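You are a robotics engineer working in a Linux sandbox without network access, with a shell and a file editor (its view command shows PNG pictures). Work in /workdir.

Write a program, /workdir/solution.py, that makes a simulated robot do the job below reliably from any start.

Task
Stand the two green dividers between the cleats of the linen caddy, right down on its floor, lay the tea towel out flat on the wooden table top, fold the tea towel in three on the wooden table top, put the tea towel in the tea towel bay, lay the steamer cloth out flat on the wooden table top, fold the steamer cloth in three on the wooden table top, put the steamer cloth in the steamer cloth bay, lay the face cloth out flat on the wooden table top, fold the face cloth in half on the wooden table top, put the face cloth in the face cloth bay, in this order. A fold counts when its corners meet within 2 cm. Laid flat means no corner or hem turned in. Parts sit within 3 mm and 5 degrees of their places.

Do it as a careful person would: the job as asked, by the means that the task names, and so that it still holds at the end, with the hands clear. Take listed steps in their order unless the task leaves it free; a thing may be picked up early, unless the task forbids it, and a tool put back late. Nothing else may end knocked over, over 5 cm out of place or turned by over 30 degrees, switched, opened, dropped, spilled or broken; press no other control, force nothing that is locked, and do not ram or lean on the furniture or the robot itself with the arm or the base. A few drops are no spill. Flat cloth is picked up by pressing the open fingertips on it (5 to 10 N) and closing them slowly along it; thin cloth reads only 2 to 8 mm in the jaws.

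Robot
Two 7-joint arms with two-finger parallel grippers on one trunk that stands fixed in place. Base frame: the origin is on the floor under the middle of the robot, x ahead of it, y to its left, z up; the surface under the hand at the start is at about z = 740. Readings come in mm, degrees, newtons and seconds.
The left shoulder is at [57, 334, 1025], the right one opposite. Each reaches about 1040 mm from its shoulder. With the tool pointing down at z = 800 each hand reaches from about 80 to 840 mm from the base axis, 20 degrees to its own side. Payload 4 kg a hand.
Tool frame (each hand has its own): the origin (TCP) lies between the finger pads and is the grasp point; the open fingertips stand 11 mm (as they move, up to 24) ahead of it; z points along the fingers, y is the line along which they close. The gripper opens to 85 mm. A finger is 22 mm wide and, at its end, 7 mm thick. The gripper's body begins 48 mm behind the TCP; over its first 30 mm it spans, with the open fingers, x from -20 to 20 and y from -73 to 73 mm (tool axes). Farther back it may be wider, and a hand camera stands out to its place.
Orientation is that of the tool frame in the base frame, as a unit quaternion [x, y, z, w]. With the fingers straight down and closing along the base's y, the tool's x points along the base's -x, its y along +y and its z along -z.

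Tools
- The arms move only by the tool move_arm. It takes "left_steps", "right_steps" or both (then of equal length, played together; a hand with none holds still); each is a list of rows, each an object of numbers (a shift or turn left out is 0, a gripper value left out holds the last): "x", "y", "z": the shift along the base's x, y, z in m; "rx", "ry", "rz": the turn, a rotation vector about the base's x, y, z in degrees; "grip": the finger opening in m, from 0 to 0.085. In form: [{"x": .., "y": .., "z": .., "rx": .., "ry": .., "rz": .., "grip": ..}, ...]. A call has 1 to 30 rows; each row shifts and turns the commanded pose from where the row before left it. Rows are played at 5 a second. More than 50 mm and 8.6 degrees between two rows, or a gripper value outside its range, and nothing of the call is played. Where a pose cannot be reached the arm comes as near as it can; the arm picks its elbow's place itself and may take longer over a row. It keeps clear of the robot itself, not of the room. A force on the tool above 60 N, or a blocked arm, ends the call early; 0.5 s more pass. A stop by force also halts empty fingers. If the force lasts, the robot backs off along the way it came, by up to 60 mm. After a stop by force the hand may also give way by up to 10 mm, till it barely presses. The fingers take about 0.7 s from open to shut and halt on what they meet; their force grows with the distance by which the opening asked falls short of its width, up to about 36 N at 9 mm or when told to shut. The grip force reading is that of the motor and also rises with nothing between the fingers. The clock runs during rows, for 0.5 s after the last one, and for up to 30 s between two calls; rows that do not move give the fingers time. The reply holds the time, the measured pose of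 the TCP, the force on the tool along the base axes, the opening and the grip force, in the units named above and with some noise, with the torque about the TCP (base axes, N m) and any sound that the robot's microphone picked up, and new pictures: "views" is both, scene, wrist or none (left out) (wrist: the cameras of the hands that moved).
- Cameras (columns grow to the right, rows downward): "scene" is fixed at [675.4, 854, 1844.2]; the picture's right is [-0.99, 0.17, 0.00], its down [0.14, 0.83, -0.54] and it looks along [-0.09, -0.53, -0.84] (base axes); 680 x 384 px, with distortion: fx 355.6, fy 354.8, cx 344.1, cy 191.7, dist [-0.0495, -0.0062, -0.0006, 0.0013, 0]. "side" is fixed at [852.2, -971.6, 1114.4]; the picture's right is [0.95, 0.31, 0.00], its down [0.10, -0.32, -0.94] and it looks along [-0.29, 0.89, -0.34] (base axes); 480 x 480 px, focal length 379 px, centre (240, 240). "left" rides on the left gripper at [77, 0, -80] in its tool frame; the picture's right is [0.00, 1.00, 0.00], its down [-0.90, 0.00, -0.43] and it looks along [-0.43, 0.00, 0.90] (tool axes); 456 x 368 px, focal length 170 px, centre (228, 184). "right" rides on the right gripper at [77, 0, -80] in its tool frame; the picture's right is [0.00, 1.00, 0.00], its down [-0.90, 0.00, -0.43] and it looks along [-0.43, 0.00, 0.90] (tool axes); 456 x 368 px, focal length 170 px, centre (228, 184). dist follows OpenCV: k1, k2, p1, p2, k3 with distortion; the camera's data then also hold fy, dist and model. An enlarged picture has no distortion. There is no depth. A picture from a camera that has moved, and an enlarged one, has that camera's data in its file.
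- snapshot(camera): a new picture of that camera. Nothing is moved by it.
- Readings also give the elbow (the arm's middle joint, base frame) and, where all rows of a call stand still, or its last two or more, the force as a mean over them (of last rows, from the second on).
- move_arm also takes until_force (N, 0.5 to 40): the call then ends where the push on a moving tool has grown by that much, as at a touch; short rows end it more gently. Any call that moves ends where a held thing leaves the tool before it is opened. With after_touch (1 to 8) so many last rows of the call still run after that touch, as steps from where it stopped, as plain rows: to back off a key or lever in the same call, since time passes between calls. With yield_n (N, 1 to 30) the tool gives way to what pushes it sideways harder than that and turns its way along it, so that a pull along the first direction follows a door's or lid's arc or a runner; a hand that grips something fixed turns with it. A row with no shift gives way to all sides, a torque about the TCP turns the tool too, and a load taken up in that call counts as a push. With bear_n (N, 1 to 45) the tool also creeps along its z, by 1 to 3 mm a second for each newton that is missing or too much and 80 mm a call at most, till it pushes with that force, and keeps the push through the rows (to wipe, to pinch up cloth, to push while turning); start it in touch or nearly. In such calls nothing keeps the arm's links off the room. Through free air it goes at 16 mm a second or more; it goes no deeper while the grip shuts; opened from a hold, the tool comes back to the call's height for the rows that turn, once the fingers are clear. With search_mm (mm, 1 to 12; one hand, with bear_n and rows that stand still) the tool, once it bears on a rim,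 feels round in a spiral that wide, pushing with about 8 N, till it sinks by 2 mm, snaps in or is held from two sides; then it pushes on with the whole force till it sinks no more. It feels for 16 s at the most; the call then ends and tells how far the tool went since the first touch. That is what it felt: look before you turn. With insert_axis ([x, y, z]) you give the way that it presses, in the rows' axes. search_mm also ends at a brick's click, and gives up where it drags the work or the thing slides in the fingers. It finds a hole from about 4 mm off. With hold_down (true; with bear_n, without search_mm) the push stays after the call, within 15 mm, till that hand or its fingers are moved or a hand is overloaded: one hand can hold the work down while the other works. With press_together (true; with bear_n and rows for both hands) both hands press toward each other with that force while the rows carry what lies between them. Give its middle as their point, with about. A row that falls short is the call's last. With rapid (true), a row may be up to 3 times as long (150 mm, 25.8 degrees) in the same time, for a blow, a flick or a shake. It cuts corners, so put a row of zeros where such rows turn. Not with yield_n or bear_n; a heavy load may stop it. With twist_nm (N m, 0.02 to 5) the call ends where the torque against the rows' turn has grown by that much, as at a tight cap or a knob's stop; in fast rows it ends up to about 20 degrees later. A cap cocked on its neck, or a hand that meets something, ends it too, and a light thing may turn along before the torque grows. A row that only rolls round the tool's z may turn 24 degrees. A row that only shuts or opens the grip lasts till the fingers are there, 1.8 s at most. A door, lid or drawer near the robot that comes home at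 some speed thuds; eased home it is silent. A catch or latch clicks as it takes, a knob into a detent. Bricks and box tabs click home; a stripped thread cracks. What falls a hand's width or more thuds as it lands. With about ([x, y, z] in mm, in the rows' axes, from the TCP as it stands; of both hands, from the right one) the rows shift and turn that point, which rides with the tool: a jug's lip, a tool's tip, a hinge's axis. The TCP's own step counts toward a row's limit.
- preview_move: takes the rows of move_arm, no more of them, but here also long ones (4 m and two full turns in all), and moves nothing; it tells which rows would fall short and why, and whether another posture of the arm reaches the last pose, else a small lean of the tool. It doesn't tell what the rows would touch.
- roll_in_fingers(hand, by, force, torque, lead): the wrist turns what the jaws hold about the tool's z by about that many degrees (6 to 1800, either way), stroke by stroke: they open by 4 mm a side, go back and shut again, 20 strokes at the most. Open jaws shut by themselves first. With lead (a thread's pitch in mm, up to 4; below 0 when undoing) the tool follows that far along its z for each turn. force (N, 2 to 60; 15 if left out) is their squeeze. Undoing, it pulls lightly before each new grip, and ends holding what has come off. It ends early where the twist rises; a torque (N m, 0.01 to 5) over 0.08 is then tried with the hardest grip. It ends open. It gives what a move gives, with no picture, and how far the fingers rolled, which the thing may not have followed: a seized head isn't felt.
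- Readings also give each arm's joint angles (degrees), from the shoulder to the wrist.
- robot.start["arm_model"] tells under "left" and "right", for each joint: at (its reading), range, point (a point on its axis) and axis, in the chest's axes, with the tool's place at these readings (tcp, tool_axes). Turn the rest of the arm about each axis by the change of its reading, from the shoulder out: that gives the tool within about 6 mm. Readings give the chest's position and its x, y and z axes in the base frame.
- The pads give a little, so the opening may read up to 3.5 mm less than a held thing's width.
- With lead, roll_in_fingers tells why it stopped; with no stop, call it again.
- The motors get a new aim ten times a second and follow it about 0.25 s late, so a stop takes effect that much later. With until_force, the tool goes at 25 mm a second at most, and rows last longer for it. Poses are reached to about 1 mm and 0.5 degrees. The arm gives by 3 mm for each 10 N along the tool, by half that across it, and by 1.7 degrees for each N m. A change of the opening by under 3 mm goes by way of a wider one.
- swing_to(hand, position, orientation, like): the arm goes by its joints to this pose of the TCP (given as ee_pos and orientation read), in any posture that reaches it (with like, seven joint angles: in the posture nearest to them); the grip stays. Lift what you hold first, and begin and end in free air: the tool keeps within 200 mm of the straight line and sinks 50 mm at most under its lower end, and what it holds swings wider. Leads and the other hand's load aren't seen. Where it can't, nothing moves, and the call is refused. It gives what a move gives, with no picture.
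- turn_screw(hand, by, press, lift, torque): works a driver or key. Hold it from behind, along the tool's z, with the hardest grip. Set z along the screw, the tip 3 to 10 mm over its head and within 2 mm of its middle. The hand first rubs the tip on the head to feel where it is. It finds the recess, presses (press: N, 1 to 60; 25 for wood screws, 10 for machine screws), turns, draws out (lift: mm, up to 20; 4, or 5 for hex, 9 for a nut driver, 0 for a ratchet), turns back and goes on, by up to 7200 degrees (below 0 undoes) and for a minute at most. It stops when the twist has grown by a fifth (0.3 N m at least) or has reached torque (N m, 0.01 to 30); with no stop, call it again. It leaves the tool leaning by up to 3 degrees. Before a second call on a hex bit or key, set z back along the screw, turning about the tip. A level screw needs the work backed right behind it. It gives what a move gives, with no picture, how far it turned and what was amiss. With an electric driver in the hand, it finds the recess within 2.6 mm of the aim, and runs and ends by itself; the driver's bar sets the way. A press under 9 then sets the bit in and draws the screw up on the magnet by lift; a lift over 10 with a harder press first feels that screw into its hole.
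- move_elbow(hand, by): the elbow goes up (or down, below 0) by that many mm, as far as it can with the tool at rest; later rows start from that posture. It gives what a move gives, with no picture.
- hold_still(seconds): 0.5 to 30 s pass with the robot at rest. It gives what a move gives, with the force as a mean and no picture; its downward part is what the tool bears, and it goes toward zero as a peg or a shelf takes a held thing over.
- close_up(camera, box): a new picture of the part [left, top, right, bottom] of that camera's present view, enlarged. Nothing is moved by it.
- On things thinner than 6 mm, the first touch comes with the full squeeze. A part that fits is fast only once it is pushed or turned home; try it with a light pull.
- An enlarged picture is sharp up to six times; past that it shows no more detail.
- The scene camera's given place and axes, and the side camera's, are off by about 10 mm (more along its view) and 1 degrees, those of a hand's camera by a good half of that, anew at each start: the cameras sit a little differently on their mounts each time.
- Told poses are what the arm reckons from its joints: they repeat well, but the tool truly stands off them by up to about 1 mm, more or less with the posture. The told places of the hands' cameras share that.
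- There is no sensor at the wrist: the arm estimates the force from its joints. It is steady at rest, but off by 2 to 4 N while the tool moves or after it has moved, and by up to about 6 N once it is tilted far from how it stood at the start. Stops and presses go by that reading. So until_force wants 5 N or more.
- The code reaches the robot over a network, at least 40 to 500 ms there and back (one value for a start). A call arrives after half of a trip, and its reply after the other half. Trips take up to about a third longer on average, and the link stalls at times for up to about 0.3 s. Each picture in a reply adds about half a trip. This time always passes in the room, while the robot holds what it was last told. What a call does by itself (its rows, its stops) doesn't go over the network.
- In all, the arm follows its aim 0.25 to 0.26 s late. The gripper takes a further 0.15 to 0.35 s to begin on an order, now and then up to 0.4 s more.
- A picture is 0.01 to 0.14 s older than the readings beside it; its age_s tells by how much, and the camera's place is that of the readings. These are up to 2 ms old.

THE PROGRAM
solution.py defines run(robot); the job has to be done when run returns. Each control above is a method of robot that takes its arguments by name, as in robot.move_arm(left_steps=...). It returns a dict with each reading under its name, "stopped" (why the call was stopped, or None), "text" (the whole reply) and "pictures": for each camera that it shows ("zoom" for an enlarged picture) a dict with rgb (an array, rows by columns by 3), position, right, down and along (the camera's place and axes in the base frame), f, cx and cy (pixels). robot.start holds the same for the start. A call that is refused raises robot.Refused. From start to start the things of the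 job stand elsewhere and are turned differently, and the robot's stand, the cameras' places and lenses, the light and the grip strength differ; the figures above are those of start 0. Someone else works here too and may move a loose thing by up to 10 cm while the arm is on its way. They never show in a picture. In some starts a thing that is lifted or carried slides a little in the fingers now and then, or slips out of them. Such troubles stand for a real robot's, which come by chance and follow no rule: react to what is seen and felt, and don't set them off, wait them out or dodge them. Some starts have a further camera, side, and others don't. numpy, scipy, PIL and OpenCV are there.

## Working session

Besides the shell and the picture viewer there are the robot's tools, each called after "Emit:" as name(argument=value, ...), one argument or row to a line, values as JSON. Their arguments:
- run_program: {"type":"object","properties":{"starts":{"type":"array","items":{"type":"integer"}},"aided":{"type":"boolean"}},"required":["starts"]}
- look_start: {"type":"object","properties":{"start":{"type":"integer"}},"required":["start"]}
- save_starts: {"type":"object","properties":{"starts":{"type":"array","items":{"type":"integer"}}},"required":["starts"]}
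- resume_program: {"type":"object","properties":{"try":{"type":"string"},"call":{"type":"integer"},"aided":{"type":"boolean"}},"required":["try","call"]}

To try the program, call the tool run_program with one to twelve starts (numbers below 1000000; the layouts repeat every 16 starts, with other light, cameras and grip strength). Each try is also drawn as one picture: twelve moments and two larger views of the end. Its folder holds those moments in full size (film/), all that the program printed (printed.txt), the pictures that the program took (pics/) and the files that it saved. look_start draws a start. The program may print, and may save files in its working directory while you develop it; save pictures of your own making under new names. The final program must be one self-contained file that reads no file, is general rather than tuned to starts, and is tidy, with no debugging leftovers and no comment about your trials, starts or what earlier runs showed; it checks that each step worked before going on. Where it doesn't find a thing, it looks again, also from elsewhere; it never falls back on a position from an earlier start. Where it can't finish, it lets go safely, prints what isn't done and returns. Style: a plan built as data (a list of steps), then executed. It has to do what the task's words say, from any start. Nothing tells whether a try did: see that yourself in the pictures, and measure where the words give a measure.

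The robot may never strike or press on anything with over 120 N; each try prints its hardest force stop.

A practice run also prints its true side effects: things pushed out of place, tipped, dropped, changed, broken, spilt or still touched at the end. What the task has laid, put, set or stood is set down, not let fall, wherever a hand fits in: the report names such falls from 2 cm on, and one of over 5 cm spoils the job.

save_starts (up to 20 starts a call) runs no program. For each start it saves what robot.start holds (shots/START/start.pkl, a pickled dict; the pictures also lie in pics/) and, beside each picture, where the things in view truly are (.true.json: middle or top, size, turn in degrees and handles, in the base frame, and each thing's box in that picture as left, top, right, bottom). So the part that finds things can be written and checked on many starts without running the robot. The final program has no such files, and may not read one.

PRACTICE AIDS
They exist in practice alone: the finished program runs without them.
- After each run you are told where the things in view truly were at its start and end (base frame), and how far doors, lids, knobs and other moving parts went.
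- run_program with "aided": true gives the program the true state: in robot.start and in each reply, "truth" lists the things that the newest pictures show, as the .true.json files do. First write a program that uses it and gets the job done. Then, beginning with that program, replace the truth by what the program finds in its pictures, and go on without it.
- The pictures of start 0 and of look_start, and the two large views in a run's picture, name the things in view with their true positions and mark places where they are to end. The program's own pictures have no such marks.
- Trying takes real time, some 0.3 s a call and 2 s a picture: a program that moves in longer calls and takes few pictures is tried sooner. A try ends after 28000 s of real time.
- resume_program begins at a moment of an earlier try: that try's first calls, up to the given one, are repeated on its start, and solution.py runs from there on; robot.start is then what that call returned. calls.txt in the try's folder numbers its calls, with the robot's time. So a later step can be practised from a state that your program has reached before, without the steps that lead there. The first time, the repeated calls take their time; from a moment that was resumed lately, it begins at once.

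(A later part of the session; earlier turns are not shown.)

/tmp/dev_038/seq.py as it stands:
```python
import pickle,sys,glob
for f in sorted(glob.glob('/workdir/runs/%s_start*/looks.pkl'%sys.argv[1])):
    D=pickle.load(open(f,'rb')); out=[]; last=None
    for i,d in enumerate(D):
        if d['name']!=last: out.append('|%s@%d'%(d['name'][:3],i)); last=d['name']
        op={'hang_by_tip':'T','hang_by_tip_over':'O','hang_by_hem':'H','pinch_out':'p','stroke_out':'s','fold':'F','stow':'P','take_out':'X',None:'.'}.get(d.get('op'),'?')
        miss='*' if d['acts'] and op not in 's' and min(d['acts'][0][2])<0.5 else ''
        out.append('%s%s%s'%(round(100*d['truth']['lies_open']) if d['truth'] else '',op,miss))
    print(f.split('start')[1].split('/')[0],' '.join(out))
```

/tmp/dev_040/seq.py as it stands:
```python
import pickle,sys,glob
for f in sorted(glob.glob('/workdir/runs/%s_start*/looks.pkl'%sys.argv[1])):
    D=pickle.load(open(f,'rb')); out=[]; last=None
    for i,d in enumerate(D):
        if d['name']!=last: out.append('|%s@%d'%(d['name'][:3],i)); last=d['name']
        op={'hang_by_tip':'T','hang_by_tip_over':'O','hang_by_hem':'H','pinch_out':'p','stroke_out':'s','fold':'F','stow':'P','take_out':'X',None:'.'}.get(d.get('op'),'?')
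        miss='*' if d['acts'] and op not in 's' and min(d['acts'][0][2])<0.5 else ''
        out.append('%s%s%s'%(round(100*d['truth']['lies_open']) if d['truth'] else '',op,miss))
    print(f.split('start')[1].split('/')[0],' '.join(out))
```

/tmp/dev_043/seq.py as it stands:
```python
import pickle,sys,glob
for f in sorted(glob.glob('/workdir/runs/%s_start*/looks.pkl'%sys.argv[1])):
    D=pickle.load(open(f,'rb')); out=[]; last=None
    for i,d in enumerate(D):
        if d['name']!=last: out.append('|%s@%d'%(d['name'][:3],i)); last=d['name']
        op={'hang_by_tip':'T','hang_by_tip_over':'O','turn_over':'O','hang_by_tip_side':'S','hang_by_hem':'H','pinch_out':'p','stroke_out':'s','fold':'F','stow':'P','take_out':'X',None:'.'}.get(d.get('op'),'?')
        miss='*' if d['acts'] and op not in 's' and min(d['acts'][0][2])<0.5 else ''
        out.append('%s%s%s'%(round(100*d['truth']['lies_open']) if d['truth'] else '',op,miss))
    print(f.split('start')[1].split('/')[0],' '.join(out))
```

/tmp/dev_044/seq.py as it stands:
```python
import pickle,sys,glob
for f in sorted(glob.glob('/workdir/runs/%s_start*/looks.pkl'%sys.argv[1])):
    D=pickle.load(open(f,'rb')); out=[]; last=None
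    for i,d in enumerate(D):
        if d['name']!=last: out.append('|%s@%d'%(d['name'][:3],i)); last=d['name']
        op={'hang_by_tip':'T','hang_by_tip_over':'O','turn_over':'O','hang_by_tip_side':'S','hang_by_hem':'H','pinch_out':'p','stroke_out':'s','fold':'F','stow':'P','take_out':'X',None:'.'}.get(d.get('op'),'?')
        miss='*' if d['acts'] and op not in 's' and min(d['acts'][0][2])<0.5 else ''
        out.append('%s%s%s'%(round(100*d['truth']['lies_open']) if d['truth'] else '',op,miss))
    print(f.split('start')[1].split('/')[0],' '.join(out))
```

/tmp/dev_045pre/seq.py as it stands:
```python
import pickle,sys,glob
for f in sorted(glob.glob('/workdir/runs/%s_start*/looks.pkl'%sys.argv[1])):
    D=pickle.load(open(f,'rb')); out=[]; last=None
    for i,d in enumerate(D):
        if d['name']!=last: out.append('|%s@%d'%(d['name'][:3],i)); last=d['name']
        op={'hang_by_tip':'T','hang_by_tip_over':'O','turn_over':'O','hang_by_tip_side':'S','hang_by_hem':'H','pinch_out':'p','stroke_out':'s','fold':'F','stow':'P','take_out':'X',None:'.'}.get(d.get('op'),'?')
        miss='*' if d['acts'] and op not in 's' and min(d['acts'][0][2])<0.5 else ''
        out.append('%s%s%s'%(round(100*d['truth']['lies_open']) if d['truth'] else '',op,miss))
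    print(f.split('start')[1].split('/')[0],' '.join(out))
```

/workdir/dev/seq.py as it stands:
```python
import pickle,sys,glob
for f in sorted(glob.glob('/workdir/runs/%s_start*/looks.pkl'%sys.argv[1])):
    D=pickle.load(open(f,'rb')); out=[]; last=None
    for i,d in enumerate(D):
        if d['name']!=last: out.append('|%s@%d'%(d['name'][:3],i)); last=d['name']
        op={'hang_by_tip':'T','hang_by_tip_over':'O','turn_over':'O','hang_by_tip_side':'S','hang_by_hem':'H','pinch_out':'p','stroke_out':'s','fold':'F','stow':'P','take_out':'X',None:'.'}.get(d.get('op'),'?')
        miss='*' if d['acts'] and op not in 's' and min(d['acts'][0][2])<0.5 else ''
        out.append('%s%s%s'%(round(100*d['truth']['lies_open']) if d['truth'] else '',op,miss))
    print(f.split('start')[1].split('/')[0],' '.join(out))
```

```bash
cd /workdir; ls; ls dev; wc -l dev/p[0-9]_*.py; python3 dev/seq.py 045; grep TROUBLE runs/045_start*/log.txt
```

```text
__pycache__
dev
dump.py
mk.sh
pics
runs
shots
solution.py
start0
an1.py
an10.py
an2.py
an3.py
an4.py
an5.py
an6.py
an7.py
an8.py
an9.py
base.py
both.sh
corners.py
dbg.py
dv.py
e1.py
e2.py
e3.py
e4.py
e5.py
e6.py
e7.py
e8.py
ed.py
folds.py
foldstat.py
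grips.py
lab.py
lib.py
lk.sh
looks.py
mends.py
mock.py
mont.py
old_p5_cloth.py
p0_head.py
p1_arms.py
p2_view.py
p3_bench.py
p4_dividers.py
p5_shape.py
p6_grip.py
p7_cloth.py
p8_plan.py
r1.py
r2.py
rs.py
seq.py
slips.py
stows.py
stows2.py
v1.py
v2.py
v3.py
variants.py
x10.py
x11.py
x12.py
x13.py
x14.py
x15.py
x5.py
x7.py
x8.py
x9.py
   58 dev/p0_head.py
  202 dev/p1_arms.py
  179 dev/p2_view.py
  205 dev/p3_bench.py
  256 dev/p4_dividers.py
  145 dev/p5_shape.py
  205 dev/p6_grip.py
  395 dev/p7_cloth.py
   38 dev/p8_plan.py
 1683 total
100 |fac@0 38T 42T |ste@2 22T 49H 73H 96. 96F 34. 34P 35. 35H 33H 58H 92. 92F 33. 33P 33. 33H 63H 90H 94p 94. 94F 32. 32. 32H 55H 91H 96. 96F 34. 34P
101 |fac@0 39H 56H 58H 61H 79H 100. 100F 65. 65H 100. 100F 51H 97. 97F 72. 72H 100. 100F 68. 68H 100. 100F 66. 66H 100. 100F 67. 67H 100. 100F 67. 67H 100. 100F 66. 66H 100. 100F 65. 65H 100. 100F 64. 64H
102 |fac@0 38T |tea@1 23T 23H 49H 51H 74H 77H 79H 89s 88O 88H 98. 98F 36. 36P 36P 33. 33H* 32H 42H 98p 98s 99. 99F 36. 36P 31. 31H 35H 36H 67H 97p 98s 97.
103 |tea@0 26T |fac@1 38T |ste@2 25. 25T 36H 66H 79H 75H 78H 89s 93s 93O 82s 27X 36H 54H 60H 67H 71H 83H
104 |fac@0 36T |tea@1 25H 29H 48H 75H |ste@5 20T |tea@6 42H 42H 43T 33H 96H 95H 98. 98F 34. 34P 32. 32H 94. 94F 34. 34P 29. 29H 50H 50H 51H 96p 96p
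105 |fac@0 38T 35H 65H 94H 93H 100. 100F 68. 68H 69H 68H 99. 99F 50H 99. 99F 58. 58H 81H 99. 99F 67. 67H 67H 99. 99F 45H 96H 100s 100p 100O 82H
106 |fac@0 38T |ste@1 21T 47H 70H 70H 92s 90O 81p 82s 82H 96p 97s 97H 97p 96s 96O 76H 77H 96p 97s 96p 97s
107 |fac@0 36T |tea@1 24H 41H 43H 53H* 56H 86H 96p 96s 96. 96F 34. 34P 36P 36. 36H 87p 89s 89p 91s 92H 95p 95. 95F 36. 36P 35P 35P 36P 37P 43. 43H* 45H 96p
96 |fac@0 34T |tea@1 26H 55H 94s 93H 94s 94O 91H 99. 99F 35. 35P 31. 31H 98. 98F 35. 35P 33P 32. 32H 98. 98F 35. 35P 33P 32. 32H 33H 37H* 37H 37H 36H 96p 97s 98. 98F 35. 35P
97 |fac@0 37T |ste@1 25T 51H 99. 99F 35. 35P 31. 31H 86H 95p 95s 87H 97s 97O 87p 82H* 86H 97. 97F 36. 36P 33. 33H 34H 57H 93. 93F 35. 35. 35. 35H 62H
98 |fac@0 34T |tea@1 27H 56H 87H 88H 21H 56H 96s 96p 94p 95O 84H 92H 96p 97. 97F 35. 35P 36. 36H 64H 96p 96. 96F 34. 34P 32. 32H 36H 33H 33H
99 |fac@0 38T 44H 63H 62H 100. 100F 68. 68H 99. 99F 71H 71H 99. 99F 69. 69H 100. 100F 42H 42H 43H 42H 44H 73H 100. 100F 72. 72H 97H 38H 79H
runs/045_start100/log.txt:TROUBLE Trouble 172 lay_flat the fingers missed the face cloth
runs/045_start100/log.txt:TROUBLE Trouble 387 stow lab: again
runs/045_start100/log.txt:TROUBLE Undone 391 stow lab: refold
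runs/045_start100/log.txt:TROUBLE Trouble 574 stow lab: again
runs/045_start100/log.txt:TROUBLE Undone 578 stow lab: refold
runs/045_start100/log.txt:TROUBLE Undone 739 stow lab: refold
runs/045_start100/log.txt:TROUBLE Trouble 901 stow lab: again
runs/045_start101/log.txt:TROUBLE Trouble 178 lay_flat the fingers missed the face cloth
runs/045_start101/log.txt:TROUBLE Undone 317 stow lab: new triangle
runs/045_start101/log.txt:TROUBLE Undone 377 fold the cloth could not be carried: it slipped or was out of reach
runs/045_start101/log.txt:TROUBLE Undone 441 stow lab: new triangle
runs/045_start101/log.txt:TROUBLE Undone 505 stow lab: new triangle
runs/045_start101/log.txt:TROUBLE Undone 571 stow lab: new triangle
runs/045_start101/log.txt:TROUBLE Undone 637 stow lab: new triangle
runs/045_start101/log.txt:TROUBLE Undone 699 stow lab: new triangle
runs/045_start101/log.txt:TROUBLE Undone 762 stow lab: new triangle
runs/045_start101/log.txt:TROUBLE Undone 823 stow lab: new triangle
runs/045_start101/log.txt:TROUBLE Undone 884 stow lab: new triangle
runs/045_start102/log.txt:TROUBLE Trouble 175 lay_flat the fingers missed the tea towel
runs/045_start102/log.txt:TROUBLE Trouble 310 lay_flat the fingers missed the tea towel
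runs/045_start102/log.txt:TROUBLE Trouble 518 stow lab: again
runs/045_start102/log.txt:TROUBLE Trouble 546 stow lab: again
runs/045_start102/log.txt:TROUBLE Undone 550 stow lab: refold
runs/045_start102/log.txt:TROUBLE Trouble 574 lay_flat the fingers missed the tea towel
runs/045_start102/log.txt:TROUBLE Trouble 738 stow lab: again
runs/045_start102/log.txt:TROUBLE Undone 742 stow lab: refold
runs/045_start103/log.txt:TROUBLE Trouble 100 stand a divider between the far cleats the divider did not go down between the cleats
runs/045_start103/log.txt:TROUBLE Trouble 296 lay_flat the steamer cloth has been moved
runs/045_start103/log.txt:TROUBLE Trouble 628 lay_flat the steamer cloth is not to be found on the table
runs/045_start104/log.txt:TROUBLE Undone 319 lay_flat the cloth could not be carried: it slipped or was out of reach
runs/045_start104/log.txt:TROUBLE Trouble 534 lay_flat the fingers missed the tea towel
runs/045_start104/log.txt:TROUBLE Trouble 635 stow lab: again
runs/045_start104/log.txt:TROUBLE Undone 639 stow lab: refold
runs/045_start104/log.txt:TROUBLE Trouble 742 stow lab: again
runs/045_start104/log.txt:TROUBLE Undone 746 stow lab: refold
runs/045_start104/log.txt:TROUBLE Trouble 813 lay_flat the fingers missed the tea towel
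runs/045_start104/log.txt:TROUBLE Trouble 839 lay_flat the fingers missed the tea towel
runs/045_start105/log.txt:TROUBLE Trouble 261 lay_flat the fingers missed the face cloth
runs/045_start105/log.txt:TROUBLE Undone 335 stow lab: new triangle
runs/045_start105/log.txt:TROUBLE Trouble 365 lay_flat the fingers missed the face cloth
runs/045_start105/log.txt:TROUBLE Trouble 397 lay_flat the fingers missed the face cloth
runs/045_start105/log.txt:TROUBLE Undone 471 fold the cloth could not be carried: it slipped or was out of reach
runs/045_start105/log.txt:TROUBLE Undone 548 stow lab: new triangle
runs/045_start105/log.txt:TROUBLE Undone 665 stow lab: new triangle
runs/045_start105/log.txt:TROUBLE Trouble 698 lay_flat the fingers missed the face cloth
runs/045_start105/log.txt:TROUBLE Undone 766 fold the cloth could not be carried: it slipped or was out of reach
runs/045_start105/log.txt:TROUBLE Trouble 924 lay_flat the fingers missed the face cloth
runs/045_start106/log.txt:TROUBLE Trouble 64 stand a divider between the far cleats the divider did not go down between the cleats
runs/045_start106/log.txt:TROUBLE Trouble 213 stand a divider between the near cleats the divider did not go down between the cleats
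runs/045_start106/log.txt:TROUBLE Trouble 470 lay_flat the fingers missed the steamer cloth
runs/045_start106/log.txt:TROUBLE Trouble 786 lay_flat the fingers missed the steamer cloth
runs/045_start107/log.txt:TROUBLE Trouble 288 lay_flat the fingers missed the tea towel
runs/045_start107/log.txt:TROUBLE Trouble 449 stow lab: again
runs/045_start107/log.txt:TROUBLE Trouble 480 stow lab: again
runs/045_start107/log.txt:TROUBLE Undone 484 stow lab: refold
runs/045_start107/log.txt:TROUBLE Trouble 702 stow lab: again
runs/045_start107/log.txt:TROUBLE Trouble 740 stow lab: again
runs/045_start107/log.txt:TROUBLE Trouble 770 stow lab: again
runs/045_start107/log.txt:TROUBLE Trouble 807 stow lab: again
runs/045_start107/log.txt:TROUBLE Trouble 837 stow lab: again
runs/045_start107/log.txt:TROUBLE Undone 840 stow lab: refold
runs/045_start107/log.txt:TROUBLE Trouble 864 lay_flat the fingers missed the tea towel
runs/045_start96/log.txt:TROUBLE Trouble 407 stow lab: again
runs/045_start96/log.txt:TROUBLE Undone 410 stow lab: refold
runs/045_start96/log.txt:TROUBLE Trouble 497 stow lab: again
runs/045_start96/log.txt:TROUBLE Trouble 525 stow lab: again
runs/045_start96/log.txt:TROUBLE Undone 528 stow lab: refold
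runs/045_start96/log.txt:TROUBLE Trouble 613 stow lab: again
runs/045_start96/log.txt:TROUBLE Trouble 644 stow lab: again
runs/045_start96/log.txt:TROUBLE Undone 647 stow lab: refold
runs/045_start96/log.txt:TROUBLE Trouble 668 lay_flat the fingers missed the tea towel
runs/045_start96/log.txt:TROUBLE Trouble 721 lay_flat the fingers missed the tea towel
runs/045_start96/log.txt:TROUBLE Trouble 753 lay_flat the fingers missed the tea towel
runs/045_start96/log.txt:TROUBLE Trouble 916 stow lab: again
runs/045_start97/log.txt:TROUBLE Trouble 330 stow lab: again
runs/045_start97/log.txt:TROUBLE Undone 335 stow lab: refold
runs/045_start97/log.txt:TROUBLE Trouble 573 lay_flat the fingers missed the steamer cloth
runs/045_start97/log.txt:TROUBLE Trouble 683 stow lab: again
runs/045_start97/log.txt:TROUBLE Undone 687 stow lab: refold
runs/045_start97/log.txt:TROUBLE Undone 843 stow lab: refold
runs/045_start97/log.txt:TROUBLE Trouble 856 lay_flat the steamer cloth has been moved
runs/045_start98/log.txt:TROUBLE Trouble 258 lay_flat the fingers missed the tea towel
runs/045_start98/log.txt:TROUBLE Undone 292 lay_flat the cloth could not be carried: it slipped or was out of reach
runs/045_start98/log.txt:TROUBLE Trouble 607 stow lab: again
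runs/045_start98/log.txt:TROUBLE Undone 611 stow lab: refold
runs/045_start98/log.txt:TROUBLE Trouble 759 stow lab: again
runs/045_start98/log.txt:TROUBLE Undone 763 stow lab: refold
runs/045_start99/log.txt:TROUBLE Trouble 239 lay_flat the fingers missed the face cloth
runs/045_start99/log.txt:TROUBLE Undone 319 stow lab: new triangle
runs/045_start99/log.txt:TROUBLE Undone 383 fold the cloth could not be carried: it slipped or was out of reach
runs/045_start99/log.txt:TROUBLE Trouble 411 lay_flat the fingers missed the face cloth
runs/045_start99/log.txt:TROUBLE Undone 442 lay_flat the cloth could not be carried: it slipped or was out of reach
runs/045_start99/log.txt:TROUBLE Undone 480 stow lab: new triangle
runs/045_start99/log.txt:TROUBLE Undone 547 fold the cloth could not be carried: it slipped or was out of reach
runs/045_start99/log.txt:TROUBLE Trouble 577 lay_flat the fingers missed the face cloth
runs/045_start99/log.txt:TROUBLE Trouble 607 lay_flat the fingers missed the face cloth
runs/045_start99/log.txt:TROUBLE Trouble 639 lay_flat the fingers missed the face cloth
runs/045_start99/log.txt:TROUBLE Undone 786 stow lab: new triangle
runs/045_start99/log.txt:TROUBLE Undone 850 lay_flat the cloth could not be carried: it slipped or was out of reach
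```

```bash
cd /workdir; cat dev/p7_cloth.py
```

```text
# ---------------------------------------------------------------- laying out, folding and stowing

Lay = namedtuple("Lay", "centre held wide", defaults=(False,))
Fold = namedtuple("Fold", "leading two_plies")
Fault = namedtuple("Fault", "depth xy inward corner")
AHEAD = np.array([1.0, 0.0])
STRAIGHT, CREASE_SHIFT = 8.0, 3.0
CORNER_DEPTH, SWEEP = 13.0, 3.0
ARC = ((0.08, 0.2), (0.25, 0.38), (0.5, 0.45), (0.75, 0.38), (0.92, 0.2), (1, 0))


def descent(end, way, hang, turn, floor=0.0, drag=30.0):
    """Stations that let a cloth hanging this long down while drawing it out along a way, the fingers stopping at end."""
    return [Station(end - way * (hang + drag) * back, floor + z, turn)
            for back, z in ((1, hang + 14), (0.9, hang - 10), (0.65, 0.66 * hang), (0.15, 0.13 * hang + 4), (0, 8))]


def ascent(middle, top):
    """Stations that lift a cloth from where it was pinched and bring it to the top station."""
    return [Station(middle, min(90, 0.5 * top.z)),
            Station(middle + 0.15 * (top.xy - middle), 0.8 * top.z, top.turn / 3),
            Station(middle + 0.6 * (top.xy - middle), top.z, top.turn * 2 / 3), top]


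def hang_routes(middle, body, lays):
    """Routes that lift a cloth whose body lies this way from the fingers and lay it by one of the (cost, end, way, hang) lays."""
    routes = []
    for cost, end, way, hang in lays:
        shortest = wrap(heading(-way) - heading(body))
        for turn in (shortest, shortest - math.copysign(360, shortest)):
            if abs(turn) < 215:
                down = descent(end, way, hang, turn, drag=45.0)[:-1] + [Station(end, 24, turn), Station(end - SWEEP * way, 8, turn)]
                routes.append((cost + 0.1 * abs(turn), ascent(middle, down[0]) + down))
    return routes


def misses_at(bench, tip):
    return sum(length(xy - tip.xy) < 60 for xy in bench.misses)


def cornerness(bench, tip):
    """How likely a tip of the outline is a corner that the fingers can get."""
    return math.exp(-((tip.angle - 92) / 18) ** 2) - 0.4 * max(misses_at(bench, tip) - 1, 0)


def held_tips(bench, cloth, shape):
    """For each tip of the outline, whether the last lay held the cloth there."""
    lay = bench.last_lay.get(cloth)
    in_place = lay is not None and length(shape.centre - lay.centre) < 130
    return [in_place and min(length(tip.xy - xy) for xy in lay.held) < 45 for tip in shape.tips]


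def corner_opening(cloth):
    """The opening of the fingers that raises a ridge in a corner; stiffer cloth needs more."""
    return 29 + 4 * cloth.thickness


def corner_holds(bench, cloth, tips):
    """The holds and the bite that raise a ridge across these tips; a wider bite where the fingers have come up empty."""
    misses = min(max(misses_at(bench, tip) for tip in tips), 3)
    holds = [Hold(tip.xy + tip.inward * CORNER_DEPTH, tip.inward) for tip in tips]
    return holds, Bite(corner_opening(cloth) * (1 + misses / 6), 0.0, 24)


def inset(cloth):
    """How far from its corner a cloth is held."""
    return CORNER_DEPTH + corner_opening(cloth)


def firm_hold(cloth):
    """The least opening that a hold on two plies reads; a single ply slips out."""
    return 0.65 * cloth.thickness


def diagonal(cloth):
    """How far the cloth hangs below fingers that hold one corner."""
    return math.hypot(cloth.length, cloth.width) - inset(cloth)


def hem_candidates(bench, cloth, shape, stuck):
    """Pairs of tips by which the cloth is likely to fall open, as (score, first, second), the best first."""
    held, pairs = held_tips(bench, cloth, shape), []
    wide = any(held) and bench.last_lay[cloth].wide
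    for (i, a), (j, b) in itertools.permutations(enumerate(shape.tips), 2):
        chord, run = length(b.xy - a.xy), (b.index - a.index) % len(shape.outline)
        if 140 < chord < max(cloth.length + 10, 295) and run < min(1.9 * chord, len(shape.outline) / 2):
            inward = across(unit(b.xy - a.xy))
            bulge = ((a.xy - shape.stretch_of(a.index, a.index + run)) @ inward).max() / chord
            behind = ((shape.outline - a.xy) @ inward).max() / cloth.length
            whole = max(math.exp(-((run - side) / 25) ** 2) for side in (cloth.width, cloth.length))
            score = 2.1 * (cornerness(bench, a) + cornerness(bench, b)) + 1.6 * whole + 3 * behind + 1.5 * min(chord / cloth.width, 1)
            score -= 4.2 * bulge + 2 * (run / chord - 1) + (chord > cloth.length + 8)
            score -= 2 * (held[i] and held[j]) + (2 if stuck else 0.3) * (held[i] + held[j])
            score += (4.5 if stuck else 2.8) * (wide and held[i] != held[j])
            pairs.append((score, i, j))
    return sorted(pairs, reverse=True)


def lay_down(bench, cloth, grip, stations, hang):
    """Draw the hanging cloth out along the stations, undo the pinch, and note where the held tips are."""
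    grip.carry(stations, 200)
    end, way = stations[-1], unit(stations[-1].xy - stations[0].xy)
    drag = (SWEEP + 8) * way
    held = [tips_of(bench.arms.aim[hand])[:2] - inset(cloth) * turned(finger.inward, end.turn) + drag for hand, finger in grip.fingers.items()]
    grip.unpinch(cloth, end.turn, drag)
    bench.places[cloth] = end.xy - way * (hang / 2 - 20)
    bench.last_lay[cloth] = Lay(bench.places[cloth], held, (end.span or 0) > cloth.width + 40)


def lane(bench, cloth):
    """The lay that draws a cloth out along the work area by one tip."""
    return 0, work_area(bench).point((diagonal(cloth) / 2 + 6, 0)), AHEAD, diagonal(cloth)


def hem_lays(bench, cloth, margin):
    """The lays that draw a cloth out along the work area, held this far from a hem."""
    area, hang = work_area(bench), cloth.length - margin
    near = area.point((-0.15 * area.size[0] - 0.35 * cloth.length, 0))
    return [(0, near + (margin + 14) * AHEAD, -AHEAD, hang), (10, near + hang * AHEAD, AHEAD, hang)]


def hang_by_tip(bench, cloth, shape, lays=None):
    """Lift the cloth by its likeliest corner and draw it out; its lowest point, a corner, trails."""
    scores = [100 * cornerness(bench, tip) + 0.5 * length(tip.xy - shape.centre) - 90 * held
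              for tip, held in zip(shape.tips, held_tips(bench, cloth, shape))]
    best, grip = -math.inf, None
    for k in np.argsort(scores)[::-1]:
        if scores[k] > best:
            (hold,), bite = corner_holds(bench, cloth, [shape.tips[k]])
            routes = [(cost + abs(skew) / 2, route) for skew in (0, 40, -40)
                      for cost, route in hang_routes(middle_of([hold], bite), turned(hold.inward, skew), lays or [lane(bench, cloth)])]
            option = choose_grip(bench, shape, [hold], bite, routes)
            if option and scores[k] - option.cost > best:
                best, grip = scores[k] - option.cost, option
    if grip is None:
        raise Trouble("no tip of the %s is in reach" % cloth.name)
    grip.take(cloth, shape, 45, firm_hold(cloth))
    grip.carry(grip.route[:4], 250)
    lay_down(bench, cloth, grip, grip.route[4:], diagonal(cloth))
    return True


def hang_by_hem(bench, cloth, shape):
    """Lift the cloth by two tips, draw the edge between them taut and lay the cloth out; False if no such edge is in reach."""
    history, margin = bench.history[cloth], 0.7 * inset(cloth)
    stuck = bool(history) and shape.area < 1.06 * history[-1][1].area and not is_spread(shape, cloth, 30)
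    best, grip = 2.0, None
    for score, i, j in hem_candidates(bench, cloth, shape, stuck)[:5]:
        if score > best + 0.4:
            holds, bite = corner_holds(bench, cloth, [shape.tips[i], shape.tips[j]])
            routes = hang_routes(middle_of(holds, bite), across(unit(holds[1].xy - holds[0].xy)), hem_lays(bench, cloth, margin))
            option = choose_grip(bench, shape, holds, bite, routes)
            if option and score - option.cost / 120 > best:
                best, grip = score - option.cost / 120, option
    if grip is None:
        return False
    grip.take(cloth, shape, 35, firm_hold(cloth))
    grip.carry(grip.route[:4], 250)
    span = grip.stretch(grip.route[3], cloth.length - 2 * margin + 25)
    aside = np.array([0.0, max(span + 2 * margin + 10 - work_area(bench).size[1], 0) / 2])
    down = [station._replace(xy=station.xy + aside, span=span) for station in grip.route[4:]]
    lay_down(bench, cloth, grip, down if grip.paths(down) else grip.route[4:], cloth.length - margin)
    return True


def turned_in(shape):
    """Where the outline falls short of its frame, the deepest place first."""
    faults = []
    for k, corner in enumerate(shape.frame):
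        way, back = (unit(shape.frame[(k + step) % 4] - corner) for step in (1, -1))
        inward = unit(way + back)
        faults.append(Fault(((shape.outline - corner) @ inward).min(), corner, inward, True))
        side = corner + np.outer(np.arange(35, shape.sides[k] - 35, 5), way)
        if len(side):
            depths = -shape.depth(side)
            faults.append(Fault(depths.max(), side[depths.argmax()], across(way), False))
    return sorted(faults, key=lambda fault: -fault.depth)


def is_spread(shape, cloth, leeway):
    return np.abs(shape.size_errors(cloth.length, cloth.width)).max() < leeway and shape.area > (1 - leeway / 200) * cloth.length * cloth.width


def is_flat(shape, cloth):
    return is_spread(shape, cloth, 12) and turned_in(shape)[0].depth < STRAIGHT


def stroke_out(bench, cloth, shape, fault):
    """Pin the cloth with one finger and stroke what is turned up outward with the other."""
    grip = choose_grip(bench, shape, [Hold(fault.xy - 6 * fault.inward, fault.inward)], Bite(min(2 * fault.depth + 26, 84.0), -1.5, 20))
    if grip:
        grip.hover(0.0)
        grip.stroke(np.linspace(0, grip.bite.opening, round(grip.bite.opening / 6)), 1 + cloth.thickness, 6)
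        bench.arms.go({hand: bench.within_reach(hand, raised(bench.arms.aim[hand], 60)) for hand in grip.fingers})
    return bool(grip)


def pinch_out(bench, cloth, shape, fault):
    """Pinch a ridge into a curled corner, which straightens it, and draw that flat again."""
    hold, bite = Hold(fault.xy + 9 * fault.inward, fault.inward), Bite(38.0, 0.0, 12, crosswise=True, force=7.0)
    grip = fault.corner and fault.depth < 18 and choose_grip(bench, shape, [hold], bite)
    if grip:
        grip.take(cloth, shape, 15)
        grip.unpinch(cloth)
    return bool(grip)


def mend(bench, cloth, shape, tried, leeway):
    """Work on the worst fault of a cloth that is spread out, in a way not yet tried there in vain; False if there is none."""
    fault = turned_in(shape)[0]
    if is_spread(shape, cloth, leeway) and STRAIGHT <= fault.depth < 36 and len(tried) < 6:
        for remedy in (pinch_out, stroke_out):
            here = [(used, old.depth) for used, old in tried if length(fault.xy - old.xy) < 45]
            if remedy not in [used for used, _ in here] or fault.depth < min(depth for _, depth in here) - 3:
                tried.append((remedy, fault))
                if remedy(bench, cloth, shape, fault):
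                    return True
    return False


def turn_over(bench, cloth, shape):
    """Lay a spread cloth on its other face, so that what is tucked under comes up; the hem it is held by stays turned for now."""
    fault, bite, grips = turned_in(shape)[0], Bite(corner_opening(cloth), 0.0, 0), []
    strip = CORNER_DEPTH + bite.opening / 2
    for k in np.flatnonzero(shape.sides < cloth.width + 30):
        a, b = np.roll(shape.frame, -k, 0)[:2]
        along = unit(b - a)
        if (fault.xy - a) @ across(along) > 60:
            holds = [Hold(corner + side * 18 * along + CORNER_DEPTH * across(along), across(along)) for corner, side in ((a, 1), (b, -1))]
            lays = [(cost, end + strip * way, way, hang) for cost, end, way, hang in hem_lays(bench, cloth, inset(cloth))]
            grips.append(choose_grip(bench, shape, holds, bite, hang_routes(middle_of(holds, bite), -across(along), lays)))
    grip = min(filter(None, grips), key=lambda grip: grip.cost, default=None)
    if grip is None:
        return False
    grip.take(cloth, shape, 15)
    grip.carry(grip.route, 200)
    way, held = unit(grip.route[-1].xy - grip.route[4].xy), [tips_of(bench.arms.aim[hand])[:2] for hand in HANDS]
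    bench.places[cloth] = grip.route[-1].xy - way * (cloth.length - strip) / 2
    bench.last_lay[cloth] = Lay(bench.places[cloth], held)
    grip.let_go(4 * way)
    return True


def next_moves(cloth, shape, history):
    """The ways to go on with a cloth that is not flat, the most promising first; history holds the last (move, shape before it)."""
    moves, areas = [move for move, _ in history], [before.area for _, before in history] + [shape.area]
    depth = turned_in(shape)[0].depth if is_spread(shape, cloth, 20) else 0
    relaid = moves[-1:] == [hang_by_hem] and is_spread(history[-1][1], cloth, 20)
    if turn_over not in moves[-2:] and STRAIGHT <= depth < (99 if relaid else 36):
        return turn_over, hang_by_hem, hang_by_tip
    stalled = moves[-4:] == [hang_by_hem] * 4 and max(areas[-3:]) < 1.04 * max(areas[-5:-3]) and not is_spread(shape, cloth, 30)
    return (hang_by_tip,) if stalled else (hang_by_hem, hang_by_tip)


def take_out(bench, cloth):
    """Lift a cloth that lies badly in its bay back onto the table."""
    shape, bay = cloth_in_bay(bench, cloth), bay_of(bench, cloth)
    if shape is None:
        return
    spots = bay.point([(aside * (cloth.bay_width / 2 - 35), along) for aside in (-1, 0, 1) for along in range(-90, 91, 10)])
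    spot, way = spots[np.argmax(shape.depth(spots))], across(bearing(bay.angle))
    hold = Hold(spot - 22 * way, way, CADDY_FLOOR)
    down = descent(*lane(bench, cloth)[1:], 0.0)
    grip = choose_grip(bench, shape, [hold], Bite(44.0, 0.0, 0), [(0, [Station(spot, down[0].z)] + down)])
    if grip is None:
        raise Trouble("the %s is out of reach in the caddy" % cloth.name)
    bench.doubted = shape.centre
    grip.take(cloth, shape, 20)
    grip.carry(grip.route, 200)
    grip.let_go()


def make_room(bench, cloth):
    """Have this cloth on the table, and move the others out of the work area, each to the freest lane."""
    area = work_area(bench)
    for _ in range(5):
        plan = overview(bench, bench.caddy.point((40, 560)), 500)
        shapes = {c: shape for c in CLOTHS[CLOTHS.index(cloth):] if (shape := cloth_on_table(bench, plan, c))}
        bench.places.update({c: shape.centre for c, shape in shapes.items()})
        in_the_way = [c for c in shapes if c is not cloth and area.holds(plan.places(shapes[c].mask), 20).sum() * plan.cell ** 2 > 800]
        if not in_the_way:
            return None if cloth in shapes else take_out(bench, cloth)
        other, lays = in_the_way[0], []
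        taken = sum(shape.mask for c, shape in shapes.items() if c is not other)
        for y in np.arange(bench.high[1] - 110, area.centre[1] + 270, -30):
            end = np.array([bench.low[0] + 70 + diagonal(other), y])
            track = end - np.array([(0, 0), (0.7, 0.36), (1, 0), (0.7, -0.36)]) * diagonal(other)
            lays.append(((taken * plan.inside(track)).sum() * plan.cell ** 2 / 100, end, AHEAD, diagonal(other)))
        hang_by_tip(bench, other, find_cloth(bench, other), sorted(lays, key=lambda lay: lay[0])[:2])
    raise Trouble("there is no room on the table")


def lay_flat(bench, cloth):
    """Hang and draw out the cloth, by one tip or by a hem, and mend it, till it lies flat where it can be folded."""
    make_room(bench, cloth)
    tried, history = [], bench.history.setdefault(cloth, [])
    for _ in range(24):
        shape = find_cloth(bench, cloth)
        if is_flat(shape, cloth) and folding_grip(bench, cloth, shape):
            history.clear()
            return
        if not mend(bench, cloth, shape, tried, 50 if history and history[-1][0] is turn_over else 20):
            move = next(move for move in next_moves(cloth, shape, history) if move(bench, cloth, shape))
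            history.append((move, shape))
            tried.clear()
    raise Trouble("the %s would not lie flat" % cloth.name)


def folding_grip(bench, cloth, shape):
    """The easiest grip that folds a flat cloth so that it can then be stowed, with the way it draws; None if there is none."""
    bite, grips = Bite(36.0 + 2 * cloth.thickness, 0.0, 0), []
    for k in range(4):
        a, b, c, d = np.roll(shape.frame, -k, 0)
        way, run = unit(c + d - a - b), length(c + d - a - b) / 2
        if run > cloth.length - 30:
            aside, ridge, width = 14 * unit(b - a), bite.opening / 2, run / cloth.layers + 6
            holds = [Hold(start + (end - start) / cloth.layers + side * aside - (ridge + CREASE_SHIFT) * way, way) for start, end, side in ((a, d, 1), (b, c, -1))]
            middle = middle_of(holds, bite)
            if cloth.layers == 3:
                travel = (c + d) / 2 + (cloth.overshoot - ridge) * way - middle
                route = [Station(middle + share * travel, 8 + rise * length(travel)) for share, rise in ARC]
                edge = d - width * way, c - width * way
            else:
                end = middle + way * (run / 2 - 2 * ridge + cloth.overshoot)
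                route = [Station(middle - ridge * way, run / 4)] + descent(end, way, run / 2 - ridge, 0.0, cloth.thickness, 45.0)
                edge = c + (cloth.overshoot - ridge) * way, d + (cloth.overshoot - ridge) * way
            grip = choose_grip(bench, shape, holds, bite, [(0, route)])
            later = grip and stowing_grip(bench, cloth, shape, *edge, width)
            if later:
                grips.append((grip.cost + later.cost, k, grip, way))
    return min(grips)[2:] if grips else None


def fold(bench, cloth):
    """Pinch a crease across the cloth and draw it over: from a third to the far hem, or from the middle till both halves trail."""
    shape = find_cloth(bench, cloth)
    choice = is_flat(shape, cloth) and folding_grip(bench, cloth, shape)
    if not choice:
        raise Undone("the %s no longer lies flat within reach" % cloth.name)
    grip, way = choice
    grip.take(cloth, shape, 8)
    bench.folds[cloth] = Fold(-way if cloth.layers == 3 else way, min(map(bench.arms.opening, HANDS)))
    grip.carry(grip.route, 120)
    grip.let_go(0.43 * grip.bite.opening * way)
    bench.places[cloth] = grip.route[-1].xy - way * cloth.length / cloth.layers / 2
    if not is_folded(find_cloth(bench, cloth), cloth):
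        raise Undone("the corners of the %s do not meet" % cloth.name)


def is_folded(shape, cloth):
    width = cloth.length / cloth.layers
    errors = shape.size_errors(cloth.width, width)
    return (-25 if cloth.layers == 3 else -45) < errors.min() and errors.max() < 20 and shape.area < (cloth.width + 12) * (width + 20)


def stowing_grip(bench, cloth, shape, a, b, width):
    """The grip that takes a folded cloth by its edge from a to b and draws it over a wall into its bay, so that all layers trail."""
    along, bay = unit(b - a), bay_of(bench, cloth)
    holds = [Hold(corner + side * 25 * along - 8 * across(along), across(along)) for corner, side in ((a, 1), (b, -1))]
    bite = Bite(48.0, 8.0, 0, force=7.0)
    middle, hang, routes = middle_of(holds, bite), width - 32, []
    top = CADDY_FLOOR + DIVIDER_HEIGHT
    for side in (-1, 1):
        way = side * bearing(bay.angle)
        turn, wall = wrap(heading(-way) - heading(across(along))), bay.centre - way * cloth.bay_width / 2
        up = [Station(middle + across(along) * hang * share, z, turn * turning)
              for share, z, turning in ((0.15, 0.6 * hang, 0), (0.45, top + hang + 30, 0), (0.45, top + hang + 30, 0.5))]
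        down = [Station(wall + way * run, z, turn) for run, z in ((-26, top + hang + 30), (-26, top + hang - 20), (0.45 * hang, top + 0.5 * hang),
                                                                  (0.9 * hang, CADDY_FLOOR + 0.35 * hang), ((cloth.bay_width - width) / 2 + hang, CADDY_FLOOR + 9))]
        routes.append((0.3 * abs(turn), up + down))
    return choose_grip(bench, shape, holds, bite, routes)


def stow(bench, cloth):
    """Pinch all layers at the edge where the top one would else fall open, carry the cloth hanging and lay it into its bay."""
    bench.search_caddy(SEATED_DIVIDERS)
    shape = find_cloth(bench, cloth)
    edge = np.argmax((shape.frame + np.roll(shape.frame, -1, 0)) @ bench.folds[cloth].leading)
    grip = is_folded(shape, cloth) and stowing_grip(bench, cloth, shape, *np.roll(shape.frame, -edge, 0)[:2], shape.sides.min())
    if not grip:
        raise Undone("the %s no longer lies folded within reach" % cloth.name)
    retried = bool(bench.misses)
    grip.take(cloth, shape, 22)
    if min(map(bench.arms.opening, HANDS)) < min(bench.folds[cloth].two_plies, 2.4) + 0.5:
        grip.unpinch(cloth, share=0.5)
        bench.misses = [] if retried else [shape.centre]
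        raise (Undone if retried else Trouble)("the fingers got only the top layer of the %s" % cloth.name)
    grip.carry(grip.route[:4], 150)
    grip.carry(grip.route[4:], 80)
    grip.smooth_down(16 * unit(grip.route[-1].xy - grip.route[-2].xy))
    shape = cloth_in_bay(bench, cloth)
    if not (shape and is_folded(shape, cloth) and bay_of(bench, cloth).holds(shape.outline, 6).all()):
        raise Undone("the %s does not lie folded in its bay" % cloth.name)
```

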